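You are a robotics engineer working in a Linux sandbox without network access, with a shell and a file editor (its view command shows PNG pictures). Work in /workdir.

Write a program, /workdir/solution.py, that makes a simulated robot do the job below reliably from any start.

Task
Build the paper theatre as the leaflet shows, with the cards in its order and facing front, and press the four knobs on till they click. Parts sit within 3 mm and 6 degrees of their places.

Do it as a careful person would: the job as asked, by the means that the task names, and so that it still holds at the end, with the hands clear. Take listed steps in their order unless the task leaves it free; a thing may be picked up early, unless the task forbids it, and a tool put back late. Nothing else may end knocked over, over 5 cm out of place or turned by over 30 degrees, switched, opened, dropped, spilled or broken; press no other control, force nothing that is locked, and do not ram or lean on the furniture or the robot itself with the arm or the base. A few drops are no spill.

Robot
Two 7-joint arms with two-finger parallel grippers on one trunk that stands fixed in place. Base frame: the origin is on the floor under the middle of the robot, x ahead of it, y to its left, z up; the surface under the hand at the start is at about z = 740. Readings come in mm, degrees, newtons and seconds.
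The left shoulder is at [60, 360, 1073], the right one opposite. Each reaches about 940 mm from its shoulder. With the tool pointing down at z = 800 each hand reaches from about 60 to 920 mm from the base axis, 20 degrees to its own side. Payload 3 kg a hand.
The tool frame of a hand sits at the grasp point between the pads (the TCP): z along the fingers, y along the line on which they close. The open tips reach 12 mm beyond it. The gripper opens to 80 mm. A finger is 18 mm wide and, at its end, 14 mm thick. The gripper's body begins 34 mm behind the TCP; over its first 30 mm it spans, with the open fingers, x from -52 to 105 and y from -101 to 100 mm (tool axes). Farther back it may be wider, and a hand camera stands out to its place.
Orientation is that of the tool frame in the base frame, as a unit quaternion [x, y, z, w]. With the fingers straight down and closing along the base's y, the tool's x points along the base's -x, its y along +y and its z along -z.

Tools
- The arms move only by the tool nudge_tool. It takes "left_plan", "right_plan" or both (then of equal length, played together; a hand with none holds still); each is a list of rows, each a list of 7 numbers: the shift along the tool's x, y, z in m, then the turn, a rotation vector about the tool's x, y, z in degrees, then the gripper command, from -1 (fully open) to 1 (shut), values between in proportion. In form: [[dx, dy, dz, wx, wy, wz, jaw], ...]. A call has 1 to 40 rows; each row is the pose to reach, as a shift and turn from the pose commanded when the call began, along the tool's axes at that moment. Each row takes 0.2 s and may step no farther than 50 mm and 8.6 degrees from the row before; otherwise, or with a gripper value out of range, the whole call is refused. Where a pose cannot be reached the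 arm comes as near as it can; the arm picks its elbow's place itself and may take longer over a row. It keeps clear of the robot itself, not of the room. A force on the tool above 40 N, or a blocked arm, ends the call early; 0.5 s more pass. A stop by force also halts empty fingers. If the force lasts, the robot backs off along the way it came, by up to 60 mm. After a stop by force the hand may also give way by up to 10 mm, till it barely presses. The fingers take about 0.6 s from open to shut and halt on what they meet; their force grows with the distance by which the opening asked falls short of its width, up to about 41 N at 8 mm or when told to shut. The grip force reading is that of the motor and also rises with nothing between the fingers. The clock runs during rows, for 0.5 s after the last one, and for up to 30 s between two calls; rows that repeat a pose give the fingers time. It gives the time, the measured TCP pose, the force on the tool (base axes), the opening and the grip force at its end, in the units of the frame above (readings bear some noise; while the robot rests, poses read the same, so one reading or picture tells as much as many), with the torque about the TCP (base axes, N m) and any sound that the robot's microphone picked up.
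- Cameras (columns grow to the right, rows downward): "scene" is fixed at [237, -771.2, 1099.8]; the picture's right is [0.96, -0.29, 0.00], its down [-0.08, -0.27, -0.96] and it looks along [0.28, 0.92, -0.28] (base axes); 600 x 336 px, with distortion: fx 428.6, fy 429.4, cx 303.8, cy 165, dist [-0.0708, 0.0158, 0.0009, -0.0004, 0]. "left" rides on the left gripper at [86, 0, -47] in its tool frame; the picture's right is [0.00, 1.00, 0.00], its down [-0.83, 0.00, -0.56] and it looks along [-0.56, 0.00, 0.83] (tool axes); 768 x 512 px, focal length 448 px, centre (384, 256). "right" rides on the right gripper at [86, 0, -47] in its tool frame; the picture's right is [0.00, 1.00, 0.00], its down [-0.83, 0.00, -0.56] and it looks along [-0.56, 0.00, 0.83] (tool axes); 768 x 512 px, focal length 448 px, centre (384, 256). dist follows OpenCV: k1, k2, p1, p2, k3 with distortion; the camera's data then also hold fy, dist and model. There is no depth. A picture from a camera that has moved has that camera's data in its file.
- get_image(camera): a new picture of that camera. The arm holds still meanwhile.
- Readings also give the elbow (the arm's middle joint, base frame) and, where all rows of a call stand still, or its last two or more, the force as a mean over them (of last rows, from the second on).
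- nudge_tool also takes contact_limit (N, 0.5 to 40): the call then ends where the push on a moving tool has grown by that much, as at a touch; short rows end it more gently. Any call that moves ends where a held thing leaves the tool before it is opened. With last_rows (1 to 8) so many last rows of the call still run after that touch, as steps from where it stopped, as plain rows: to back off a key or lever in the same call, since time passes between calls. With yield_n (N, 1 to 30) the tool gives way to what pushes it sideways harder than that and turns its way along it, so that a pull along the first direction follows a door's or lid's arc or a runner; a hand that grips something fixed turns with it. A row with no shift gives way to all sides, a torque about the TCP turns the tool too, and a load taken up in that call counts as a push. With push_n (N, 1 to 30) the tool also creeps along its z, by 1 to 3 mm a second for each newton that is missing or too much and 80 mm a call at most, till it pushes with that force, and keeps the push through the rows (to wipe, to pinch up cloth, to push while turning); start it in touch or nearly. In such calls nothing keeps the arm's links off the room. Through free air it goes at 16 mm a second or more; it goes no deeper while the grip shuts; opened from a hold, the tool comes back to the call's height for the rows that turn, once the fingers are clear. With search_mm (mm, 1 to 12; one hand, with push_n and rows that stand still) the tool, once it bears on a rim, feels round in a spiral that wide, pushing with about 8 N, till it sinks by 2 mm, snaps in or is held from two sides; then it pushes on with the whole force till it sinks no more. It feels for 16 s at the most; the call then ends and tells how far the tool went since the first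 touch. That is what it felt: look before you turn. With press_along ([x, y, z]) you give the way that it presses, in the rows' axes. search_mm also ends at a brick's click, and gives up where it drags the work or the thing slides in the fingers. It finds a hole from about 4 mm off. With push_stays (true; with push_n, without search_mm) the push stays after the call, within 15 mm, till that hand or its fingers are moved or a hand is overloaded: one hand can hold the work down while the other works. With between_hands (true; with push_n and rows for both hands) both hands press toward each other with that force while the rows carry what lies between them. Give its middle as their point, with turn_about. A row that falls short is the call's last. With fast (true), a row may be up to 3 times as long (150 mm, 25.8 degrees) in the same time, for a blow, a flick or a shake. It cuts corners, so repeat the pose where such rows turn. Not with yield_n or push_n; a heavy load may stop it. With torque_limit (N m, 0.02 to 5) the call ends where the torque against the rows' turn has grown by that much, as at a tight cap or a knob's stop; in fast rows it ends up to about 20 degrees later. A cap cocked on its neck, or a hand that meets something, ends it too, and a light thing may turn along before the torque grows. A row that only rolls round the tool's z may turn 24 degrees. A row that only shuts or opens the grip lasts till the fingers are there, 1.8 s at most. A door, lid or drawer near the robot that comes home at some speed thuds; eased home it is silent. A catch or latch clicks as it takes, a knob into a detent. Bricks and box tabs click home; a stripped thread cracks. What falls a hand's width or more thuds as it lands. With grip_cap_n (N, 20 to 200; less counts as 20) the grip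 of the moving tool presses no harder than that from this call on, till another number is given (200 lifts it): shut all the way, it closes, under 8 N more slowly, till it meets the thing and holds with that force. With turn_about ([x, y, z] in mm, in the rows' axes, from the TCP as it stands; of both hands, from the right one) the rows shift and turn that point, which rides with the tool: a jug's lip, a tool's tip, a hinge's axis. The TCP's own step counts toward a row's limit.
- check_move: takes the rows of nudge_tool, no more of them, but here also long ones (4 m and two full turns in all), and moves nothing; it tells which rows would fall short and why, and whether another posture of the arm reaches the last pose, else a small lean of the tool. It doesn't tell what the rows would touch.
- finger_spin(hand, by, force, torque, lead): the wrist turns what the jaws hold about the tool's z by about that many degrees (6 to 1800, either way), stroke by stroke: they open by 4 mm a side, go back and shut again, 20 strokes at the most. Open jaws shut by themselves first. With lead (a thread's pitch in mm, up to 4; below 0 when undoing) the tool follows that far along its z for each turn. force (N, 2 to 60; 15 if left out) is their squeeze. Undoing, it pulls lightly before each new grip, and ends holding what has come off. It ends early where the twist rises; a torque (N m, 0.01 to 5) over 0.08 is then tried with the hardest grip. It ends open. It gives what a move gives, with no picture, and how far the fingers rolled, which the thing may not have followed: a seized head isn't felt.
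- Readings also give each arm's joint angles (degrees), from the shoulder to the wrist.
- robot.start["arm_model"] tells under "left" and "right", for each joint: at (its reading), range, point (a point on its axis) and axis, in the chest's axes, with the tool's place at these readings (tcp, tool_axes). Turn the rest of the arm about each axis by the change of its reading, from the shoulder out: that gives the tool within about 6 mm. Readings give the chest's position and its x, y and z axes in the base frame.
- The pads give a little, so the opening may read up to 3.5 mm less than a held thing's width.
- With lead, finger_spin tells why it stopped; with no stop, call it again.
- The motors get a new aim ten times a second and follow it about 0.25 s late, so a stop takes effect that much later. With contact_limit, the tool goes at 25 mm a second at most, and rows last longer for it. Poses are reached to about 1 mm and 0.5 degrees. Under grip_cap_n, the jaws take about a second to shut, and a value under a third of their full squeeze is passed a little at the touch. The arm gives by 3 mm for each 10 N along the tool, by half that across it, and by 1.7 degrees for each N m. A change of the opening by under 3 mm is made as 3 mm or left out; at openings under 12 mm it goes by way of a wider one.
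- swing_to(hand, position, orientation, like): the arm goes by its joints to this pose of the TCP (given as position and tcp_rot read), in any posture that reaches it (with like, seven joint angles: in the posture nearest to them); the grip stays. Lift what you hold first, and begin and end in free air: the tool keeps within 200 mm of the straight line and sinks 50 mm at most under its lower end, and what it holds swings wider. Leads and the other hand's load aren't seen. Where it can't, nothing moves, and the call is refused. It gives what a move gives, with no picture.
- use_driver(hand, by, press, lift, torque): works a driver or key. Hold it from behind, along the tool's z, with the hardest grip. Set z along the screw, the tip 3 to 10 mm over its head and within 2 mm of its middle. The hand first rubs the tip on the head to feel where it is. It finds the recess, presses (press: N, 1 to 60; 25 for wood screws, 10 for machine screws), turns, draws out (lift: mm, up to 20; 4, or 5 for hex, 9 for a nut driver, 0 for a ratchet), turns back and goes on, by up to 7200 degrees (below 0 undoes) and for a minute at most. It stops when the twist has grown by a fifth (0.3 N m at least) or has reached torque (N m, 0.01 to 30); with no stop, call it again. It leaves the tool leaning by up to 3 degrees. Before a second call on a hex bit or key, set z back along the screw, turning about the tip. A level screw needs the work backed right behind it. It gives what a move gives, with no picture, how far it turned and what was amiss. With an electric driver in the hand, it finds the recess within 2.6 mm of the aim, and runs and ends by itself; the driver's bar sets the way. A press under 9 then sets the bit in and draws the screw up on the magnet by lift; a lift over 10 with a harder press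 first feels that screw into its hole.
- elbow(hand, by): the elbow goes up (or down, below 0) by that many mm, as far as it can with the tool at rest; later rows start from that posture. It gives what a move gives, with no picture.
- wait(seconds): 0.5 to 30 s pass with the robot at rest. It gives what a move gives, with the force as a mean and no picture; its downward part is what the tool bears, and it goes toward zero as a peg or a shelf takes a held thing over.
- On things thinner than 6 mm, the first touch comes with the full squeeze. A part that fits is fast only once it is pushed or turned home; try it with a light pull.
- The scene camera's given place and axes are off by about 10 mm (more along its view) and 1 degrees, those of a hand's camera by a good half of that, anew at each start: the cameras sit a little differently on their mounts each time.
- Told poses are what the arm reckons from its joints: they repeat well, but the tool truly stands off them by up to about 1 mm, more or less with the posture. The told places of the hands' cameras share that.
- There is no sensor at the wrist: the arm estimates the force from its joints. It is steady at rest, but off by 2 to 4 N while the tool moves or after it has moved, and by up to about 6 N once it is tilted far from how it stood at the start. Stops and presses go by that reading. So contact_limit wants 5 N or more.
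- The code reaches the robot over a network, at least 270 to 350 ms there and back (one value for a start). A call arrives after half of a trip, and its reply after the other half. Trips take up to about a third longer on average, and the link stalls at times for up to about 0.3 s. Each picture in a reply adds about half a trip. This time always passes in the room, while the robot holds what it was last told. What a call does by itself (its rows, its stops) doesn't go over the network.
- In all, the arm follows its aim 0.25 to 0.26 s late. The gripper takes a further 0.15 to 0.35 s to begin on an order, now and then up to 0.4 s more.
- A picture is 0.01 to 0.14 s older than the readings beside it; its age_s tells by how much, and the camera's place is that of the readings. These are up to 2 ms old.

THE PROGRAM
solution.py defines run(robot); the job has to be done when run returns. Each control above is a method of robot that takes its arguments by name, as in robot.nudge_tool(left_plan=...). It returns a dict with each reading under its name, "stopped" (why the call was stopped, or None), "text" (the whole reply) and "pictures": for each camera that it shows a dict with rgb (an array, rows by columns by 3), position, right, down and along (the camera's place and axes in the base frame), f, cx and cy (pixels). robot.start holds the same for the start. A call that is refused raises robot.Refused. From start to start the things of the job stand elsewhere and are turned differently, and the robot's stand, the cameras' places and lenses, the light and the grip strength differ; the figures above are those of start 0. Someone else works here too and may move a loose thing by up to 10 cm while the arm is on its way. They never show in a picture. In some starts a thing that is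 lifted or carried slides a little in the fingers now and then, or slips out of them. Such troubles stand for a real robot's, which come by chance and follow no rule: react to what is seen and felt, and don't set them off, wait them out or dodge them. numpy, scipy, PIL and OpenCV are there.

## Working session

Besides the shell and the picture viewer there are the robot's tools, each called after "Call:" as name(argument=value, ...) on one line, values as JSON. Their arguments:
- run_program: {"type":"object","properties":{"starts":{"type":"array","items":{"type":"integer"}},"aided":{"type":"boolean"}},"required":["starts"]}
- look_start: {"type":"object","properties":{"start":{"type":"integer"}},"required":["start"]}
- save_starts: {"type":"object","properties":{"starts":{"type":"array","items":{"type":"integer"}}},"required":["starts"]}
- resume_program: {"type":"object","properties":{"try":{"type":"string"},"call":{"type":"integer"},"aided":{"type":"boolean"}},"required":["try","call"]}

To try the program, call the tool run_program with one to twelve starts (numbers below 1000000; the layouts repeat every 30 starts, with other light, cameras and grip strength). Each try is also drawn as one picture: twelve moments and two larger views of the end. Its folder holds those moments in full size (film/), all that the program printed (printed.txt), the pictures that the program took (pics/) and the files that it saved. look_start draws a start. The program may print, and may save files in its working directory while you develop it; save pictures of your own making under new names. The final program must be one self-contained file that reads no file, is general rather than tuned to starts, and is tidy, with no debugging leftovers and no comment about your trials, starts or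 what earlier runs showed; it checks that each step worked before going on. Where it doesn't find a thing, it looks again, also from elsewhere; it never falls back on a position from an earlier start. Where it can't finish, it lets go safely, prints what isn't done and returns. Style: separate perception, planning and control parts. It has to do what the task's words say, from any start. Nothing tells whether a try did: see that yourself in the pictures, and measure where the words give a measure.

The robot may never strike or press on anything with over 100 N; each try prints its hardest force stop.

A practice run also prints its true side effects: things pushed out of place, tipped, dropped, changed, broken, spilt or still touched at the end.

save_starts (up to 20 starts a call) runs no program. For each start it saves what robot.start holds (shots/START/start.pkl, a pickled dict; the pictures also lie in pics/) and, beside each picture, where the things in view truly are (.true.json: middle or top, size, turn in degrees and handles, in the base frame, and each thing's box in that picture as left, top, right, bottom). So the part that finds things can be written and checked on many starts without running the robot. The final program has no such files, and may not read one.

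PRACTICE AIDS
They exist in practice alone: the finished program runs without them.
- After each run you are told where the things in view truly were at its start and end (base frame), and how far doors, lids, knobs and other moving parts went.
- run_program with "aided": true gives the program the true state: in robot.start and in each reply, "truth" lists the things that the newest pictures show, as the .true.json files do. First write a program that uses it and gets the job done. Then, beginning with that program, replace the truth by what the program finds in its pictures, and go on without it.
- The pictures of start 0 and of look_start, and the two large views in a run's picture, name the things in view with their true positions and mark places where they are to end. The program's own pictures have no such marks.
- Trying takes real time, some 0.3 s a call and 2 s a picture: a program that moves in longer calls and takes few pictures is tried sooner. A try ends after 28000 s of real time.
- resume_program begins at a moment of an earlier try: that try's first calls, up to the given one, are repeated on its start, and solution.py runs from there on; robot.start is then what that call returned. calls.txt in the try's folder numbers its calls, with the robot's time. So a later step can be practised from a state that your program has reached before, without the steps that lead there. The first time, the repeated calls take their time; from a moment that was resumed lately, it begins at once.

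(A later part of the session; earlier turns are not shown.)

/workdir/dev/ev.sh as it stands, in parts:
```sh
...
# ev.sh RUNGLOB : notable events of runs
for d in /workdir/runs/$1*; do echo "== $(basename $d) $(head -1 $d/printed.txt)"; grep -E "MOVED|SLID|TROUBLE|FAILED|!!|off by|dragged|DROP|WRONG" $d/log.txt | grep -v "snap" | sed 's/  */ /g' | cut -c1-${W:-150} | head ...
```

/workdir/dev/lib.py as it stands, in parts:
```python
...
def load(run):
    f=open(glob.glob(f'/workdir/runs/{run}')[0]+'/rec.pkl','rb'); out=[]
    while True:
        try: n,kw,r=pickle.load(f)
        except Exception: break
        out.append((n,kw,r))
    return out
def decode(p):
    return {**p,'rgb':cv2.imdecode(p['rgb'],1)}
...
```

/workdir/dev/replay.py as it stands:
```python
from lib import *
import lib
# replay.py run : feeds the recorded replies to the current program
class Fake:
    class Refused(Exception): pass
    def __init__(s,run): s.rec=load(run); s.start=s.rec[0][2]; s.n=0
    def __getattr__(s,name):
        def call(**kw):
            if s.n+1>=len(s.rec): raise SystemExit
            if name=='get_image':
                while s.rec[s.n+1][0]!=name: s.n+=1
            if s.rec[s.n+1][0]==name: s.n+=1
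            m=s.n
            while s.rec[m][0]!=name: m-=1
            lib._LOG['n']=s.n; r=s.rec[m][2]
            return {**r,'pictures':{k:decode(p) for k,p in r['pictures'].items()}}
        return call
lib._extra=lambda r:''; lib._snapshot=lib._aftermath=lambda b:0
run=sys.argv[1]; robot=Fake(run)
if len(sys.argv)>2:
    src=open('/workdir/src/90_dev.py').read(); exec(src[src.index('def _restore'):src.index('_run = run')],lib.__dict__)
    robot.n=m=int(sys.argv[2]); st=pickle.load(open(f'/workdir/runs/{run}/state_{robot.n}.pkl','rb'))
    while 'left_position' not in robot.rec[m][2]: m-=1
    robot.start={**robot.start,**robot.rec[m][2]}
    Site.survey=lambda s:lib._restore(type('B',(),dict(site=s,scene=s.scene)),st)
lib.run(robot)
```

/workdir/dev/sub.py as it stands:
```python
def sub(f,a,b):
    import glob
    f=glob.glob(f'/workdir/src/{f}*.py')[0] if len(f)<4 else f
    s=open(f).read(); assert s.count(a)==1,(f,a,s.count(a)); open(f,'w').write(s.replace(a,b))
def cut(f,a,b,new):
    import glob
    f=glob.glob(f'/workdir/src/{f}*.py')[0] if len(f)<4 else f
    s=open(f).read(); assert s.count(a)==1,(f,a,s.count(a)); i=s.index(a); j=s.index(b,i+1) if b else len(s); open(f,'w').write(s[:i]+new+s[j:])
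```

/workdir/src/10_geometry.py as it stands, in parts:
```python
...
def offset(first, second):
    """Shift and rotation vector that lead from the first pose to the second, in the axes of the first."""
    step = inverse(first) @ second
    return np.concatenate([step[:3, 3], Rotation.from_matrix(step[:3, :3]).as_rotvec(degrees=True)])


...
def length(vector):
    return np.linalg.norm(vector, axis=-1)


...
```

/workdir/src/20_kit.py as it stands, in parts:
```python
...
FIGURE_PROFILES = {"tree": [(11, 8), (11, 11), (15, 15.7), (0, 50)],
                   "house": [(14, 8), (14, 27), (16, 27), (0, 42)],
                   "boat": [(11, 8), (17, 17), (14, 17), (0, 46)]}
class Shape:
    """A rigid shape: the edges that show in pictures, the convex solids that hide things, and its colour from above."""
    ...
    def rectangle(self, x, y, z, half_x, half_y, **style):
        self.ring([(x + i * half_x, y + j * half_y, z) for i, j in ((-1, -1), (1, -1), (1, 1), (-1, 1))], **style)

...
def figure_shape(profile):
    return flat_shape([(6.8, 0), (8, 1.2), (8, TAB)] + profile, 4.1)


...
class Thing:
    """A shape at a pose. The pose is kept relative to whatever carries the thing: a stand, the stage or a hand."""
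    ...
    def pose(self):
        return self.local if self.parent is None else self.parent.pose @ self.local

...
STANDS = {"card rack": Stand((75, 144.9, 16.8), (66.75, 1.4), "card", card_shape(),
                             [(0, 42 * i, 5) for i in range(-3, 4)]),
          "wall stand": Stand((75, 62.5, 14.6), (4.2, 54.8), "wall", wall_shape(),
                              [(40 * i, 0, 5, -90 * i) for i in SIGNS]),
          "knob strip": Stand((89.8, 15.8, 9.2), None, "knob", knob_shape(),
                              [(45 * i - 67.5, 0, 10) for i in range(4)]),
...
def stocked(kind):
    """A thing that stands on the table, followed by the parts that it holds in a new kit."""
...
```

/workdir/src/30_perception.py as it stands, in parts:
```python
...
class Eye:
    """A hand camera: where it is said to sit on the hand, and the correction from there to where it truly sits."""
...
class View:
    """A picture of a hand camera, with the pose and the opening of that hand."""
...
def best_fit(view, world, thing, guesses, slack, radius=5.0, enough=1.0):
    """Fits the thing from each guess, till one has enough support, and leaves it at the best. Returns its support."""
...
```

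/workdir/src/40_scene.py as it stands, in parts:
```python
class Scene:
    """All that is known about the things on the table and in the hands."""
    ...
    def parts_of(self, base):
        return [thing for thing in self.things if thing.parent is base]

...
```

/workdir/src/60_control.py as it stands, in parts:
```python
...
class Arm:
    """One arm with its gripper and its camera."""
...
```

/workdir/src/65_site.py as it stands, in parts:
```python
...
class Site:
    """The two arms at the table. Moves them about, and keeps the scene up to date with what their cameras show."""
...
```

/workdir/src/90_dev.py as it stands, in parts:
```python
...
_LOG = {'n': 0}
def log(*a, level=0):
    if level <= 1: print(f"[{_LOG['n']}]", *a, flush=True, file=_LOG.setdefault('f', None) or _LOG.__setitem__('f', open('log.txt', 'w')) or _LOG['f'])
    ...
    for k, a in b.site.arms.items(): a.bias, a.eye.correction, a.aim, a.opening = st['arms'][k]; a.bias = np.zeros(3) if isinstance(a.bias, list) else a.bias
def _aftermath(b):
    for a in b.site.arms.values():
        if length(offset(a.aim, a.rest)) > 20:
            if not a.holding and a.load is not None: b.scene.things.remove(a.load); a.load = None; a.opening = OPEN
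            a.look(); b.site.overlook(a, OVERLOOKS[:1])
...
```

```bash
cd /workdir; cat > dev/lg.sh <<'E'
#!/bin/bash
# lg.sh RUN FROM TO
awk -v a=$2 -v b=$3 '{n=substr($1,2)+0; if(n>=a&&n<=b)print}' /workdir/runs/$1*/log.txt | sed 's/  */ /g' | grep -vE "${X:-zzzz}" | cut -c1-${W:-140}
E
chmod +x dev/lg.sh; dev/lg.sh 015_start101 126 192; echo; X=follow dev/lg.sh 015_start122 103 215; tail -12 runs/015_start122/log.txt | cut -c1-150
```

```text
[127] follow stage [ 0.87 148.13 0.96 50.67] [-0.5 -0.26 0.12 -0.17 -0.16 -0.05]
[127] in hand 0.73 [ 0.23 -0.2 -0.47 0. 0.21 0.13]
[127] at [ 0.16 -4.64 151.26 0.08 -0.36 -0.12]
[129] follow stage [ 0.97 74.92 1. 34.04] [ 0.21 0.05 -0.23 0.09 -0.06 -0.04]
[129] in hand 0.72 [ 0.23 -0.16 -0.48 -0.04 0.21 0.07]
[129] at [-0.23 0.45 19.65 -0.1 0.02 0. ]
[130] lowered [-0.73 0.11 0.32 0.23 -0.86 -0.01] [-1.5 0.4 1.4] False {}
[133] follow stage [ 0.5 258.87 0.67 63.39] [-0.3 -0.14 0.03 0.09 0. 0.02]
[133] VERIFY wall 0.91 [-0.39 0.33 -0.17 -0.03 -0.13 0.13]
[133] PICK sky left 0.15 [ 0. 0. -100. 0. 0. 0.]
[136] follow card rack [ 0.82 160.21 0.99 17.62] [0.87 0.61 0.12 0.04 0.11 0.09]
[138] follow card rack [ 0.81 114.44 0.96 17.55] [ 0.49 -0.18 -0.13 -0.05 0.05 0.04]
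[138] focus 0.9 [-0.99 -0.03 -0.03 1.94 -0.05 0.03]
[140] gripped 1.7 30.8 [ 1.6 0.3 -0.4] [-0.08 0.31 -0.1 0.06 -0.06 0.08]
[143] follow stage [ 0.89 278.73 0.99 48.83] [-0.71 -0.7 0.55 -0.04 0.14 0.08]
[143] in hand 0.95 [ 0.35 -0.22 -0.36 0.01 -0.08 -0.06]
[143] at [ -0.29 1.1 141.97 0.07 -0.09 -0.28]
[145] follow stage [ 0.89 311.35 0.96 47.82] [-0.01 -0.07 0.28 0.05 0.04 0.07]
[145] in hand 0.95 [ 0.35 -0.22 -0.37 0.02 -0.09 -0.05]
[145] at [ 0.12 0.94 110.96 -0.03 -0.14 0.16]
[145] walls -66.9 61.0
[146] lowered [ 0.9 -1.39 93.53 -0.5 0.02 -0.05] [ 0.1 0.3 -0.7] True {}
[147] FAILED sky 
[150] follow stage [ 0.74 277.69 0.89 52.83] [-0.49 0.3 0.51 0.04 -0.2 0.2 ]
[150] in hand 0.38 [-0.11 -0.13 0.25 0.22 0.1 0.03]
[150] SLID? 0.96 [-0.13 -0.1 -1.21 0. 7.35 -0.06]
[150] at [-11.78 0.43 143.54 -0.16 7.4 -0.14]
[152] follow stage [ 0.9 176.48 0.94 45.15] [ 0.47 -0.24 -0.77 -0.15 0.1 -0.25]
[152] in hand 0.95 [-0.13 -0.09 -1.22 0.04 7.34 -0.05]
[152] at [ -1.99 0.61 143.16 0.54 0.12 0.25]
[154] follow stage [ 0.94 195.61 0.97 46.15] [ 0.07 0.03 0.07 0.02 -0.04 0.03]
[154] in hand 0.94 [-0.09 -0.08 -1.26 0.04 7.35 -0.06]
[154] at [ 0.32 0.3 110.96 0.28 -0.05 -0.23]
[154] walls -66.9 61.0
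[155] lowered [ 0.13 -0.58 95.84 -0.33 0.21 -0.34] [-0.7 -1.6 0.8] True {}
[156] FAILED sky 
[159] follow stage [ 0.92 185.2 0.95 47.93] [-0.03 0. -0.24 -0. 0.05 -0.04]
[159] in hand 0.4 [-0.27 -0.64 -0.98 -0.28 7.31 -0.1 ]
[159] SLID? 0.84 [-0.21 -0.04 1.52 0.13 13.53 -0.14]
[159] at [-10.86 -0.87 140.19 -0.19 6.05 0.35]
[161] follow stage [ 0.93 180.34 0.99 45.82] [ 0.15 -0.19 0.07 -0.02 -0.02 -0.01]
[161] in hand 0.83 [-0.2 -0.04 1.52 0.16 13.53 -0.13]
[161] at [ -0.6 -0.08 142.52 0.07 -0.26 -0.06]
[163] follow stage [ 0.93 195.22 0.95 43.93] [ 0.13 0.06 0.09 0.02 0.01 -0. ]
[163] in hand 0.84 [-0.2 -0.05 1.54 0.16 13.54 -0.13]
[163] at [ 0.58 0.74 110.54 0.05 -0.23 -0.07]
[163] walls -66.9 61.0
[164] lowered [ 1.08 -0.52 90.72 -0.32 0.25 0.06] [2.1 0.3 0.1] True {}
[165] FAILED sky 
[168] follow stage [ 0.91 181.55 0.98 47.23] [-1.11 0.81 -0.14 0.05 0.07 0.64]
[168] in hand 0.41 [-0.07 -0.29 1.39 0.12 13.73 -0.1 ]
[168] SLID? 0.89 [-1.42 -0.12 -0.62 0.02 20.47 -0.07]
[168] at [-10.68 -0.18 145.71 0.22 6.9 -0.63]
[170] follow stage [ 0.94 161.94 0.97 40.58] [ 0.09 -0.14 -0.05 0.02 0.04 0.11]
[170] in hand 0.94 [-1.42 -0.11 -0.62 0.03 20.48 -0.07]
[170] at [ -1.16 0.17 142.11 -0.07 0.01 -0.21]
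[172] follow stage [ 0.93 182.64 0.96 42.16] [-0.22 -0.02 -0.13 -0.02 -0.01 -0.06]
[172] in hand 0.94 [-1.34 -0.1 -0.6 0.04 20.47 -0.06]
[172] at [ -0.67 -0.5 111. -0.04 0.03 -0.17]
[172] walls -66.9 61.0
[173] lowered [-0.51 0.05 98.46 0.35 -0.16 0.3 ] [ 0. 0.1 -0.3] True {}
[174] FAILED sky 
[177] follow stage [ 0.88 162.01 0.94 37.8 ] [ 0.29 0.16 0.33 0.01 0. -0.02]
[177] in hand 0.67 [-1.43 -0.35 -0.23 -0.3 20.67 -0.16]
[177] at [ 0.55 1.23 141.87 0.65 0.05 0.39]
[179] follow stage [ 0.94 178.87 0.99 36.95] [ 0.08 -0.02 -0.05 0.01 0.03 -0.06]
[179] in hand 0.66 [-1.29 -0.32 -0.35 -0.19 20.65 -0.14]
[179] at [ 0.05 -0.45 111.39 -0.18 -0.06 -0.12]
[179] walls -66.9 61.0
[180] lowered [ 1.52 -0.16 15.57 0.08 -0.65 -0.16] [-0.6 -0.1 3.2] False {}
[183] follow stage [ 0.89 307.56 0.72 53.73] [ 0.15 -0.41 -0.66 -0.05 -0.15 0.1 ]
[183] VERIFY sky 0.94 [-0. -0.05 0.01 -0.03 0. -0.18]
[183] PICK cloud left 0.17 [ 0. 0. -100. 0. 0. 0.]
[185] follow card rack [ 0.91 222.69 1. 8.21] [-1.11 -0.07 -0.05 -0.02 -0.09 0.05]
[187] follow card rack [ 0.93 163.54 0.99 9.32] [ 0.04 0.14 0.1 -0.02 -0.03 0.03]
[187] focus 0.94 [-0.28 -0.23 0.01 -2.39 -0.01 -0.08]
[189] gripped 1.7 30.9 [ 1. -1.1 -0.7] [ 0.58 0.03 -0.65 0.16 0.14 0.06]
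[192] follow stage [ 0.88 307.86 0.92 54.62] [-0.54 0.27 -0.58 0.07 -0.05 0.09]
[192] in hand 0.88 [ 0.02 -0.4 -0.06 0.02 0.12 0.12]
[192] at [ 0.67 -0.69 141.77 -0.17 -0.07 -0.48]

[106] focus 0.83 [ 0.09 -0.12 -0.07 2.67 -0.04 -0.06]
[108] gripped 13.0 40.8 [ 1. 0.6 -0.5] [ 0.61 0.23 -0.07 0.26 0.01 0.32]
[111] in hand 0.43 [-1.07 -0.11 1.61 0.26 0.61 -0.08]
[111] SLID? 0.73 [ 1.43 -0.15 16.3 0.24 0.64 -0.15]
[111] at [ 0.48 -3.84 134.05 -0.06 0.83 0.04]
[113] in hand 0.72 [ 1.3 -0.18 16.4 0.25 0.58 -0.08]
[113] at [ 0.48 -3.9 149.96 -0.25 -0.03 -0.03]
[115] in hand 0.73 [ 1.49 -0.15 16.26 0.28 0.59 -0.12]
[115] at [-0.19 0.32 19.68 0.19 0.04 0.15]
[116] lowered [ 0.27 -0.16 1.17 -0.06 -1.12 -0.05] [ 2.7 -0.7 0.8] False {}
[119] VERIFY wall 0.85 [-0.21 0.02 -0.12 0.04 -0.1 0.02]
[119] SLIDE card rack hill left 0.0 [ -6.85 -42.45 0.06 0. 0. 0. ]
[124] focus 0.86 [ 0. 0.11 -0.14 -1.88 0.06 -0.01]
[126] gripped 1.8 41.2 [-1.4 -0.4 0.8] [ 0.29 0.11 -0.47 -0.03 0.15 0.02]
[127] dragged [ 1.2 -0.1 1. ] False
[130] off by [ 2.71 2.88 0.18 0. -0.02 -0.14]
[130] PICK sky left 0.86 [ 25. 0. -100. 0. -16. 0.]
[134] focus 0.42 [-0.44 -0.2 -0.11 2.14 0.02 0.01]
[136] gripped 1.6 41.1 [-0.1 0.1 -0.2] [ 0.37 0.69 0.41 0.16 -0.09 -0.17]
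[139] in hand 0.94 [-0.53 -0.52 -0.2 -0.2 -0.09 -0.07]
[139] at [ -2.01 1.2 143.82 0.16 -0.41 0.66]
[141] in hand 0.88 [-0.5 -0.54 -0.24 -0.19 -0.11 -0.05]
[141] at [ 0.42 1.02 110.33 0.15 0.2 -0.1 ]
[141] walls -66.5 61.0
[142] lowered [ -1.03 0.19 100.9 0.02 0.2 0.01] [-1.6 0.7 1. ] True {}
[143] FAILED sky 
[146] in hand 0.86 [ 0.11 -0.52 -0.58 -0.18 0.2 -0.07]
[146] at [ -1.31 0.35 142.63 0.04 -0.18 0.28]
[148] in hand 0.85 [ 0.12 -0.53 -0.49 -0.2 0.17 -0.06]
[148] at [ 2.29 0.14 110.58 0. 0.1 -0.6 ]
[148] walls -66.5 61.0
[149] lowered [ -0.92 -0.79 100.19 -0.08 -0.05 -0.19] [-0.6 -0.7 -0.1] True {}
[150] FAILED sky 
[153] in hand 0.76 [-0.2 -0.53 0.13 -0.26 0.02 -0.02]
[153] at [ 0.73 -0.65 143.06 0.06 -0.98 0.24]
[155] in hand 0.82 [-0.02 -0.52 0.3 -0.27 0.05 -0.05]
[155] at [ 2.76 0.29 109.18 -0.44 0.24 -0.27]
[155] walls -66.5 61.0
[156] lowered [-0.06 0.23 97.74 -0.02 -0.11 -0.02] [-1.4 0.7 0.7] True {}
[157] FAILED sky 
[160] in hand 0.81 [-0.07 -0.54 0.24 -0.26 0.05 -0.01]
[160] at [ -0.7 0.24 143.02 0.15 -0.5 0.51]
[162] in hand 0.86 [-0.13 -0.51 0.14 -0.28 0.04 -0.05]
[162] at [ 1.18 0.23 111.29 0.22 0.21 -0.02]
[162] walls -66.5 61.0
[163] lowered [-0.94 0.75 98.2 0.37 0.39 -0.03] [-1.1 -0.3 0.4] True {}
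[164] FAILED sky 
[167] in hand 0.86 [ 0.08 -0.55 0.38 -0.27 0.07 0.01]
[167] at [ -0.1 -0.29 142.13 -0.26 -0.22 0.08]
[169] in hand 0.85 [-0.08 -0.51 0.21 -0.29 0.04 -0.04]
[169] at [ 2.15 -0.36 110.75 -0.38 0.02 -0.22]
[169] walls -66.5 61.0
[170] lowered [-0.11 0.15 97.83 0.11 0.42 -0.22] [-1.6 0.8 1.5] True {}
[171] FAILED sky 
[174] in hand 0.78 [ 0.1 -0.55 0.43 -0.26 0.07 -0. ]
[174] at [ -0.54 0.18 142.5 0.21 -0.39 0.13]
[176] in hand 0.85 [-0.06 -0.51 0.22 -0.29 0.05 -0.05]
[176] at [ 1. -0.4 110.81 -0.14 0.48 0.13]
[176] walls -66.5 61.0
[177] lowered [-0.59 1.15 98.43 0.16 0.22 0.13] [-0.6 -0.1 0.6] True {}
[178] FAILED sky 
[179] TROUBLE in transfer: the sky does not go in
[181] in hand 0.78 [-0.09 -0.54 0.15 -0.27 0.04 -0. ]
[181] at [ 1.54 -0. 151.05 -0.08 -0.3 -0.16]
[183] in hand 0.75 [ 0.42 -0.52 0.53 -0.22 0.11 -0.05]
[183] at [-1.44 -0.62 20.82 -0.14 -0.21 -0.07]
[184] lowered [ 0.13 -0.23 8.84 -0.12 -1.06 -0.08] [-0.6 -0.9 1.1] True {}
[185] in hand 0.75 [ 0.43 -0.55 0.44 -0.16 0.11 -0.05]
[185] at [ 3.52 0.73 7.52 -0.18 -1.22 0.03]
[185] grounded [-0.18 1.19 2.5 ]
[186] rubbed [-0.38 0.72 9.87 0.23 -0.93 0.4 ] [-1.5 -2.4 4.3] False
[187] lowered [-0.95 0.59 9.52 0.09 -0.59 0.45] [-0.8 0.2 1.3] True {}
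[190] MOVED card rack False [ 2.07 0.16 -1.45 0.46 -0.01 0.29]
[191] FAILED sky 
[194] in hand 0.76 [-0.08 -0.53 0.15 -0.28 0.04 -0.01]
[194] at [ 0.4 2.32 150.68 0.42 0.15 -0.51]
[196] in hand 0.72 [ 0.55 -0.52 0.68 -0.22 0.13 -0.06]
[196] at [ 1.58 -0.95 18.85 0.23 -0.24 0.39]
[197] lowered [-0.44 0.27 6.59 -0.01 -0.87 -0.19] [-1.6 -0.8 1.3] True {}
[198] in hand 0.77 [ 0.37 -0.55 0.47 -0.32 0.12 -0.01]
[198] at [-2.7 0.22 8.24 0.15 -0.89 -0.4 ]
[198] grounded [-0.18 1.17 2.5 ]
[199] rubbed [-0.13 0.57 10.68 0.23 -1.12 0.1 ] [-1.2 0.2 3.7] False
[200] lowered [ 0.01 0.03 10.39 0.13 -1.36 0.08] [-0.5 1. -0.7] True {}
[201] in hand 0.69 [ 0.32 -0.56 0.4 -0.42 0.1 0.06]
[201] at [ 1.62 -0.05 7.81 0.2 -1.36 0.1 ]
[201] grounded [-0.2 1.2 2.5]
[202] rubbed [-0.18 0.04 10.04 0.02 -1.13 0.16] [-1.7 -0.9 3.5] False
[203] lowered [-0.28 0.1 9.69 -0.1 -0.8 -0.02] [-1. -0.4 0.5] True {}
[206] MOVED card rack False [-0.78 -0.76 -0.59 0.09 -0.01 -0.14]
[207] FAILED sky 
[210] in hand 0.73 [-0.02 -0.54 0.17 -0.3 0.04 0.01]
[210] at [ 1.26 -0.12 151.51 0.41 -0.06 -0.37]
[214] MOVED card rack False [-0.58 0.16 0.15 0.21 -0.04 -0.13]
[430] PICK sky left 1.15 [  25.    0. -100.    0.  -16.    0.]
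[432]    follow card rack [  0.58 180.35   0.19  28.79] [ 0.01 -0.68 -0.06 -0.06 -0.03  0.37]
[434]    follow card rack [  0.79 255.51   0.61  17.33] [ 0.03  0.06 -0.07  0.   -0.01 -0.03]
[434]    MOVED card rack False [ 0.03  0.06 -0.07  0.   -0.01 -0.03]
[434] PICK sky left 1.15 [  25.    0. -100.    0.  -16.    0.]
[436]    follow card rack [  0.55 180.2    0.1   28.79] [ 0.03 -0.82  0.07 -0.13 -0.03  0.42]
[438]    follow card rack [  0.8  255.51   0.6   17.33] [ 0.09  0.14  0.36 -0.01  0.03  0.02]
[438]    MOVED card rack False [ 0.09  0.14  0.36 -0.01  0.03  0.02]
[438] PICK sky left 1.16 [  25.    0. -100.    0.  -16.    0.]
[440]    follow card rack [  0.56 180.26   0.12  28.79] [-0.12 -0.82 -0.39 -0.12 -0.05  0.37]
[442]    follow card rack [  0.79 259.56   0.57  17.39] [-0.09 -0.23 -0.27  0.02 -0.02 -0.  ]
[442]    MOVED card rack False [-0.09 -0.23 -0.27  0.02 -0.02 -0.  ]
```

```bash
cd /workdir/dev; cat show.py crop.py; python3 show.py 015_start101 2 1 145 147 154 156
```

```text
from lib import *
# show.py run cols scale n n n
rec=load(sys.argv[1]); ims=[]
for n in map(int,sys.argv[4:]):
    while rec[n][0]!='get_image': n-=1
    im=cv2.rotate(decode(rec[n][2]['pictures'][rec[n][1]['camera']])['rgb'][:,:,::-1],cv2.ROTATE_180).copy(); cv2.putText(im,str(n),(5,25),0,0.8,(0,0,255),2); ims.append(im)
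montage(ims,int(sys.argv[2]),sc=float(sys.argv[3]))
from lib import *
# crop.py run cols n,x0,y0,x1,y1,scale ...   (coordinates in the 180-degree-rotated picture)
rec=load(sys.argv[1]); ims=[]
for a in sys.argv[3:]:
    n,x0,y0,x1,y1,sc=map(int,a.split(','))
    while rec[n][0]!='get_image': n-=1
    im=cv2.rotate(decode(rec[n][2]['pictures'][rec[n][1]['camera']])['rgb'][:,:,::-1],cv2.ROTATE_180)[y0:y1,x0:x1]
    im=cv2.resize(im,None,fx=sc,fy=sc,interpolation=cv2.INTER_CUBIC); cv2.putText(im,str(n),(5,25),0,0.8,(0,0,255),2); ims.append(im)
montage(ims,int(sys.argv[2]))
```

View /tmp/m.png

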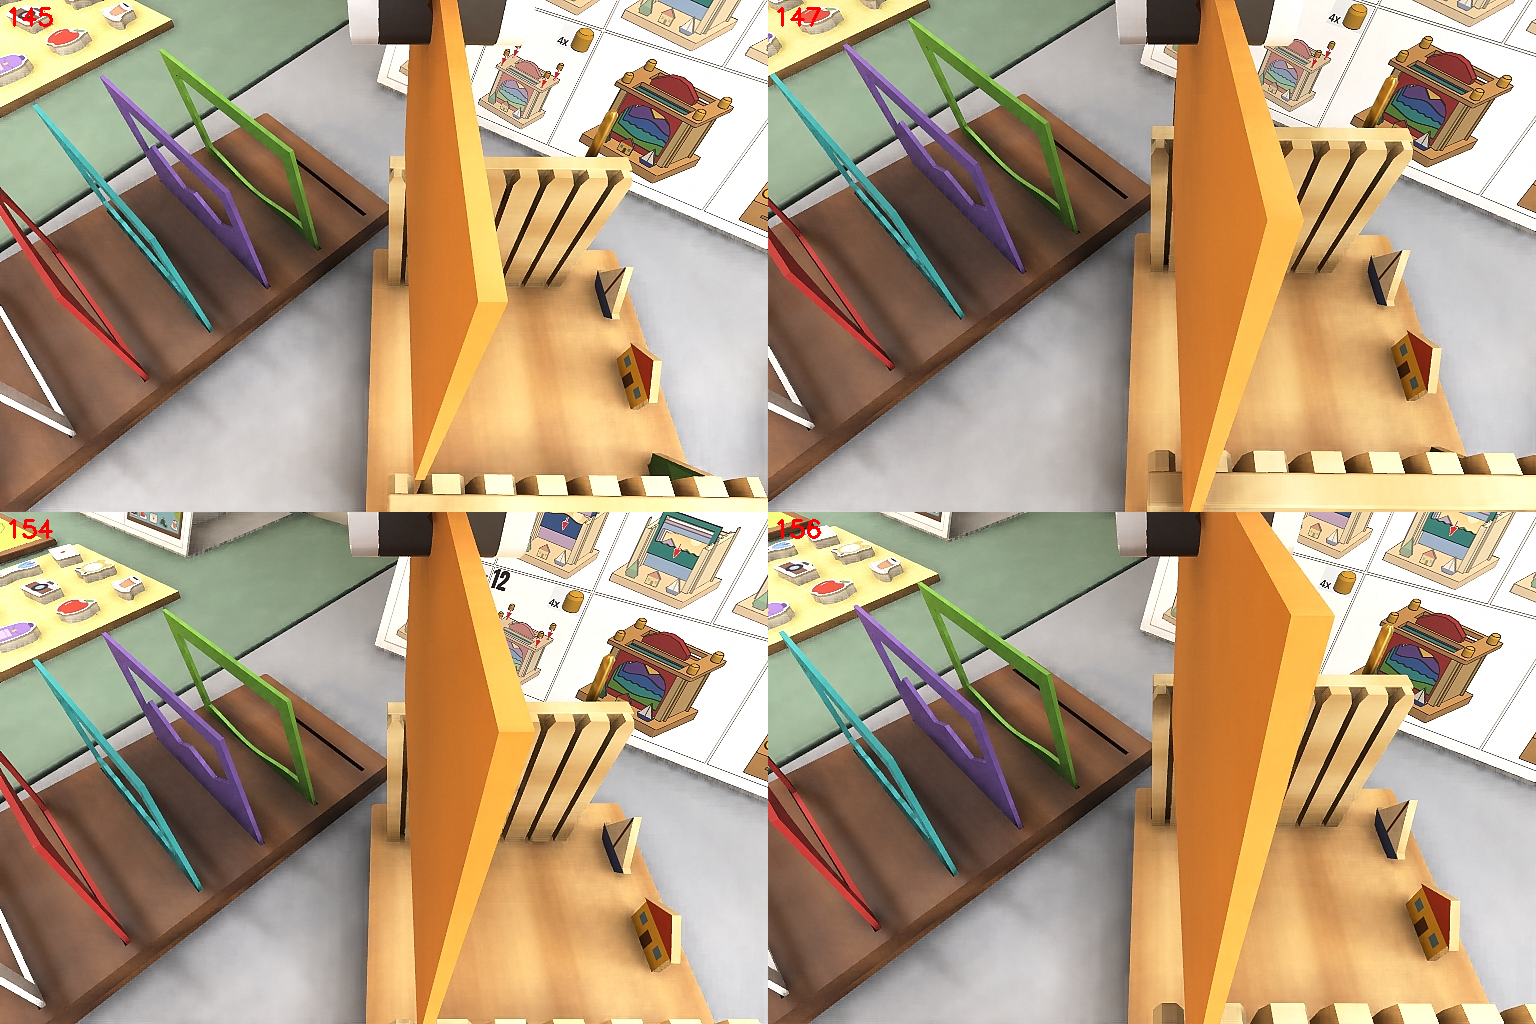

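```bash
cd /workdir; dev/lg.sh 015_start107 118 146;  dev/lg.sh 015_start107 274 284; dev/lg.sh 015_start122 120 135; cd dev; python3 show.py 015_start107 2 1 122 133 277 283
```

```text
[120] follow stage [ 0.91 143.67 0.98 46.46] [-0.06 0.3 0.33 -0.02 -0.1 0.02]
[120] in hand 0.81 [ 0.68 2.05 -1.19 -0.36 -0.12 -1.96]
[120] at [ 0.73 -6.51 151.53 -0.07 0.26 1.66]
[122] follow stage [ 0.47 72.04 0.7 34.72] [ 1.16 -0.36 1.17 0.02 0. 0.04]
[124] follow stage [ 0.95 189.32 0.95 78.99] [ 1.16 0.59 0.47 0. 0.06 -0.75]
[124] MOVED stage False [ 1.16 0.59 0.47 0. 0.06 -0.75]
[126] follow stage [ 0.91 137.46 1. 42.81] [ 0.31 0.12 -0.45 -0.02 -0.02 0.04]
[126] in hand 0.83 [ 0.12 2.11 -0.46 -0.37 0.23 -1.97]
[126] at [ -0.03 -4.44 150.3 0.12 -0.34 0.17]
[128] follow stage [ 0.77 73.97 0.59 34.79] [-0.01 0.77 -0.07 -0.15 -0.15 -1.17]
[128] in hand 0.83 [ 0.75 2. -1.29 -0.42 -0.13 -1.89]
[128] at [-0.14 -0.33 19.7 -0.3 0.65 0.94]
[129] lowered [ 0.76 -0.16 11.08 0.11 0.66 0.28] [ 1.1 -1.2 1.1] True {}
[130] follow stage [ 0.77 69.23 0.63 36.2 ] [ 0.3 0.54 -0.54 0.06 0.02 -0.29]
[130] in hand 0.86 [-0.42 1.91 -0.32 -0.46 0.29 -1.79]
[130] at [-0.31 -0.49 10.36 0.06 0.28 0.27]
[130] grounded [ 0.01 0.07 -0.21]
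[131] rubbed [ 0.16 0.55 10.71 0.28 1.08 0.05] [-0.1 -0.7 5.6] False
[132] lowered [ 0.92 0.66 10.2 0.28 0.75 0.05] [ 0.1 -1.5 1.9] True {}
[133] follow stage [ 0.66 70.1 0.42 38.2 ] [ 0.69 -0.32 0.06 0.07 0.04 -0.7 ]
[135] follow stage [ 0.94 199.21 0.95 80.89] [ 2.88 -1.02 1.04 0.11 0.15 0.17]
[135] MOVED stage False [ 2.88 -1.02 1.04 0.11 0.15 0.17]
[136] FAILED wall 
[139] follow stage [ 0.89 141.06 0.94 44.46] [ 0.25 -0.13 -0.16 -0.05 -0.03 0.02]
[139] in hand 0.67 [ 1.62 0.49 -1.31 -0.14 -0.33 -0.34]
[139] at [ 1.91 -2.68 151.25 0.02 0.5 -1.14]
[141] follow stage [ 0.96 74.37 0.98 34.42] [ 0.37 0.09 -0.3 0.05 0.1 0.07]
[141] in hand 0.74 [ 1.47 0.41 -1.04 -0.08 -0.2 -0.22]
[141] at [-0.28 0.06 19.12 0.17 0.25 -0.3 ]
[142] lowered [-0.19 0.52 0.42 0.16 1.12 0.25] [-0.4 -1.4 0.8] False {}
[145] follow stage [ 0.64 251.12 0.74 54.59] [-0.01 -1.13 0.75 0.04 0.27 0.19]
[145] VERIFY wall 0.91 [-0.1 0.2 -0.16 2.83 -0.02 -0.19]
[145] PICK sky left 0.16 [ 0. 0. -100. 0. -8. 0.]
[274] gripped 16.0 43.8 [-0.8 0.7 0.4] [-0.08 0.59 -0.33 -0.16 -0.03 0.26]
[277] follow stage [ 0.53 176.58 0.33 4. ] [-1.87 1.18 -0.26 0.21 -0.2 -0.03]
[279] follow stage [ 0.93 290.83 0.83 27.18] [ 3.08 1.65 0.19 0.09 -0.19 -0.04]
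[279] MOVED stage False [ 3.08 1.65 0.19 0.09 -0.19 -0.04]
[281] follow stage [ 0.67 176.62 0.7 4. ] [ 0.32 0.1 -0.2 0.23 -0.02 -0.01]
[281] follow wall stand [ 0.97 66.86 1. 66.86] [-1.45 3.04 0.04 0.04 0.05 0.01]
[281] in hand 0.78 [-0.26 0.5 0.05 -0.76 -0.02 0.01]
[281] at [-0.36 0.91 52.48 0.75 -0.36 -0.16]
[283] follow stage [ 0.73 141.29 0.55 6. ] [-0.27 -1.4 -1. -0.48 0.16 -0.11]
[283] in hand 0.79 [-0.31 0.37 0.14 -1.34 -0.05 -0.01]
[283] at [ 0.17 -0.17 19.19 0.91 0.21 -0.01]
[284] !! None snap 16.0
[284] lowered [ 0.43 0.18 1.09 0.21 0.35 -0.02] [-0.2 0.8 1.8] False {'heard': 'snap'}
[122] follow card rack [ 0.58 178.6 0.4 18.15] [ 0.02 -0.52 0.3 0.19 -0.03 -0.07]
[124] follow card rack [ 0.87 154.31 1. 17.94] [-0.09 0.11 -0.27 -0.01 0.02 0. ]
[124] focus 0.86 [ 0. 0.11 -0.14 -1.88 0.06 -0.01]
[126] gripped 1.8 41.2 [-1.4 -0.4 0.8] [ 0.29 0.11 -0.47 -0.03 0.15 0.02]
[127] dragged [ 1.2 -0.1 1. ] False
[130] follow card rack [ 0.38 184.12 0.52 18.49] [ 2.8 2.35 -2.03 0.13 -0.25 -0.39]
[130] off by [ 2.71 2.88 0.18 0. -0.02 -0.14]
[130] PICK sky left 0.86 [ 25. 0. -100. 0. -16. 0.]
[132] follow card rack [ 0.4 179. 0.29 17.66] [ 1.6 -0.82 -1.28 0.1 -0.12 0.26]
[134] follow card rack [ 0.61 173.02 0.92 17.78] [-0.01 -0.32 -0.05 -0.11 -0.06 0.09]
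[134] focus 0.42 [-0.44 -0.2 -0.11 2.14 0.02 0.01]
```

View /tmp/m.png

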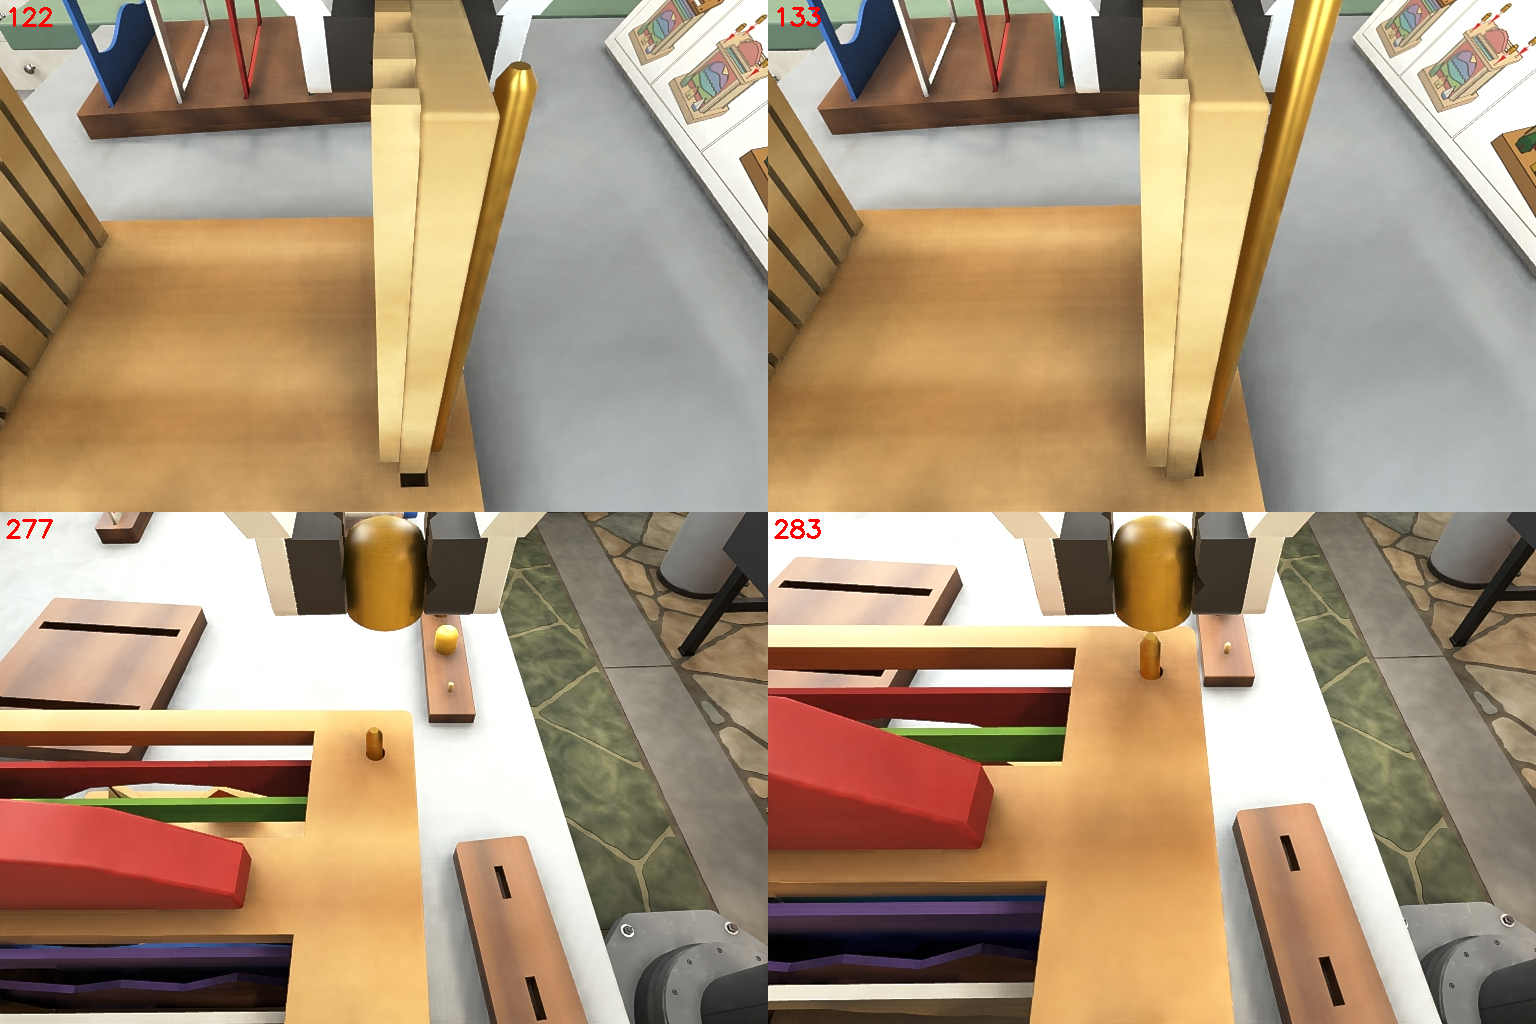

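```bash
cd /workdir/dev; python3 - <<'E'
from sub import *
# record the scene before each look in dev builds
sub('90','def _aftermath(b):','''_look = Arm.look
def _look2(arm):
    view = _look(arm); S = _LOG.get('site')
    if S is not None and S.scene.leaflet is not None:
        T = S.scene.things
        st = {'things': [(t.kind, t.name, T.index(t.parent) if t.parent in T else None if t.parent is None else -1, t.local, t.seat) for t in T],
              'eye': arm.eye.correction, 'pads': (arm.pads.local, arm.pads.seat), 'width': arm.width, 'side': arm.side, 'n': _LOG['n']}
        with open(_LOG.get('looks', 'looks.pkl'), 'ab') as f: _pickle.dump(st, f)
    return view
Arm.look = _look2
_site_init = Site.__init__
def _site_init2(s, robot): _site_init(s, robot); _LOG['site'] = s
Site.__init__ = _site_init2
def _aftermath(b):''')
sub('replay.py','lib.run(robot)','''if os.environ.get('LOOKS'):
    src=open('/workdir/src/90_dev.py').read(); lib._pickle=pickle; exec(src[src.index('_look = Arm'):src.index('def _aftermath')],lib.__dict__)
    lib._LOG['looks']=f'/workdir/runs/{run}/looks.pkl'; open(lib._LOG['looks'],'wb')
lib.run(robot)''')
E
cat >> lib.py <<'E'

def looks(run):
    f=open(f'/workdir/runs/{run}/looks.pkl','rb'); out={}
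    while True:
        try: st=pickle.load(f)
        except Exception: return out
        out[st['n']]=st
def situation(rec,st):
    """scene, view and pads as they were at a look"""
    eye=Eye(); eye.correction=st['eye']; r=rec[st['n']][2]; v=View(decode(r['pictures'][st['side']]),eye,st['width']); v.truth=r.get('truth')
    hand=Thing('hand',Shape(),v.hand); pads=Thing('pads',Shape(),parent=hand); pads.local,pads.seat=st['pads']
    proto={t.kind:t for k in Scene.BASES for t in stocked(k)}; sc=Scene()
    T=sc.things=[Thing(k,figure_shape(FIGURE_PROFILES[n]) if n in FIGURE_PROFILES else proto[k].shape,l,None,n) for k,n,p,l,s in st['things']]
    for t,(k,n,p,l,s) in zip(T,st['things']): t.parent=None if p is None else pads if p<0 else T[p]; t.seat=s
    for k,S in STANDS.items():
        for pl in S.places if S.slot else []:
            if all(length(p.seat[:2,3]-pl[:2])>1 for p in sc.parts_of(sc[k])): sc[k].shape.rectangle(*pl[:2],S.size[2],*S.slot,hole=True)
    return sc,v,pads
E
(for r in 101 107; do LOOKS=1 python3 replay.py 015_start$r 2>&1 | tail -1; done & for r in 120 122; do LOOKS=1 python3 replay.py 015_start$r 2>&1 | tail -1; done; wait); ls -la ../runs/015*/looks.pkl
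cat > t30.py <<'E'
from lib import *
for run in sys.argv[1:]:
    rec=load(run); L=looks(run); rows={}
    for n,st in L.items():
        if not any(t[2]==-1 for t in st['things']): continue
        sc,v,pads=situation(rec,st); part=sc.parts_of(pads)[0]; out=[]
        if part.kind not in('wall','card','roof'): continue
        for slack in [(0.7,0.6,0.7,0.5,0.3,0.5),(0.7,0.25,0.7,0.5,0.3,0.04)]:
            s=best_fit(v,sc.things,pads,[pads.seat@pose(turn=(l,0,0)) for l in(0,-.7,.7,-1.4,1.4)],slack,6,enough=0.9); out+=[s,*offset(pads.seat,pads.local)]
        if out[0]>0.55: rows.setdefault((part.kind,st['side']),[]).append(out)
    for k,r in rows.items(): print(run[-3:],k,len(r),'\n  mean',np.mean(r,0),'\n  std ',np.std(r,0))
E
(python3 t30.py 015_start101 015_start107 >/tmp/a.txt & python3 t30.py 015_start120 >/tmp/b.txt; wait); cat /tmp/a.txt /tmp/b.txt
```

```text
The theatre is built.
The theatre is built.
The theatre is built.
The theatre is built.
-rw-r--r-- 1 agent agent  840777 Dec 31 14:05 ../runs/015_start101/looks.pkl
-rw-r--r-- 1 agent agent  860830 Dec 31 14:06 ../runs/015_start107/looks.pkl
-rw-r--r-- 1 agent agent  701636 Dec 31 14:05 ../runs/015_start120/looks.pkl
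-rw-r--r-- 1 agent agent 1412268 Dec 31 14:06 ../runs/015_start122/looks.pkl
101 ('wall', 'right') 4 
  mean [ 0.74  0.07 -0.04 -0.19 -0.02  0.32  0.01  0.74  0.05 -0.04 -0.17 -0.03  0.33  0.  ] 
  std  [0.02 0.17 0.14 0.29 0.02 0.11 0.09 0.02 0.17 0.08 0.29 0.02 0.11 0.01]
101 ('card', 'left') 23 
  mean [ 0.89  0.11 -0.18 -0.08 -0.02 -0.01 -0.03  0.87  0.19 -0.16 -0.15 -0.04 -0.03 -0.01] 
  std  [0.1  0.17 0.12 0.19 0.11 0.13 0.06 0.15 0.18 0.11 0.17 0.2  0.11 0.02]
101 ('roof', 'right') 2 
  mean [ 0.93  0.17 -0.06  0.22 -0.03  0.06 -0.    0.93  0.17 -0.06  0.22 -0.03  0.06 -0.  ] 
  std  [0. 0. 0. 0. 0. 0. 0. 0. 0. 0. 0. 0. 0. 0.]
107 ('wall', 'right') 13 
  mean [ 0.77  0.68  1.14 -0.89 -0.25 -0.01 -1.    0.75  0.26  0.26 -0.3  -0.06  0.16 -0.02] 
  std  [0.07 0.66 0.81 0.45 0.16 0.21 0.85 0.07 0.76 0.04 0.56 0.05 0.28 0.01]
107 ('card', 'left') 14 
  mean [ 0.9   0.19  0.59 -0.09  0.34 -0.06 -0.11  0.89  0.13  0.52  0.1   0.35 -0.03 -0.04] 
  std  [0.03 0.12 0.09 0.14 0.35 0.11 0.05 0.03 0.13 0.08 0.15 0.37 0.12 0.03]
107 ('roof', 'right') 2 
  mean [ 0.85 -0.99  0.28 -0.05 -0.07  0.08 -0.1   0.85 -0.99  0.27 -0.05 -0.05  0.08 -0.08] 
  std  [0.01 0.   0.01 0.02 0.01 0.01 0.   0.   0.   0.01 0.02 0.01 0.01 0.  ]
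120 ('wall', 'right') 4 
  mean [ 0.67  0.23  0.17 -0.25  0.14  0.07  0.04  0.66  0.15  0.18 -0.25  0.15  0.01  0.01] 
  std  [0.04 0.2  0.16 0.21 0.13 0.27 0.11 0.05 0.14 0.12 0.23 0.12 0.3  0.01]
120 ('card', 'left') 8 
  mean [ 0.91  0.11  0.22  0.02  0.03 -0.01 -0.02  0.9   0.06  0.2   0.14  0.02  0.01 -0.01] 
  std  [0.02 0.11 0.03 0.17 0.02 0.04 0.03 0.03 0.13 0.02 0.14 0.02 0.04 0.01]
120 ('card', 'right') 6 
  mean [ 0.91  0.11  0.26 -0.15  0.38  0.01  0.05  0.9   0.08  0.28 -0.15  0.38 -0.03  0.03] 
  std  [0.04 0.16 0.05 0.04 0.31 0.04 0.06 0.04 0.16 0.06 0.07 0.31 0.04 0.02]
120 ('roof', 'left') 2 
  mean [ 0.87  0.16  0.29  0.12  0.08 -0.02 -0.04  0.87  0.17  0.28  0.12  0.08 -0.02 -0.03] 
  std  [0.   0.01 0.   0.01 0.   0.01 0.   0.   0.01 0.   0.01 0.   0.01 0.  ]
```

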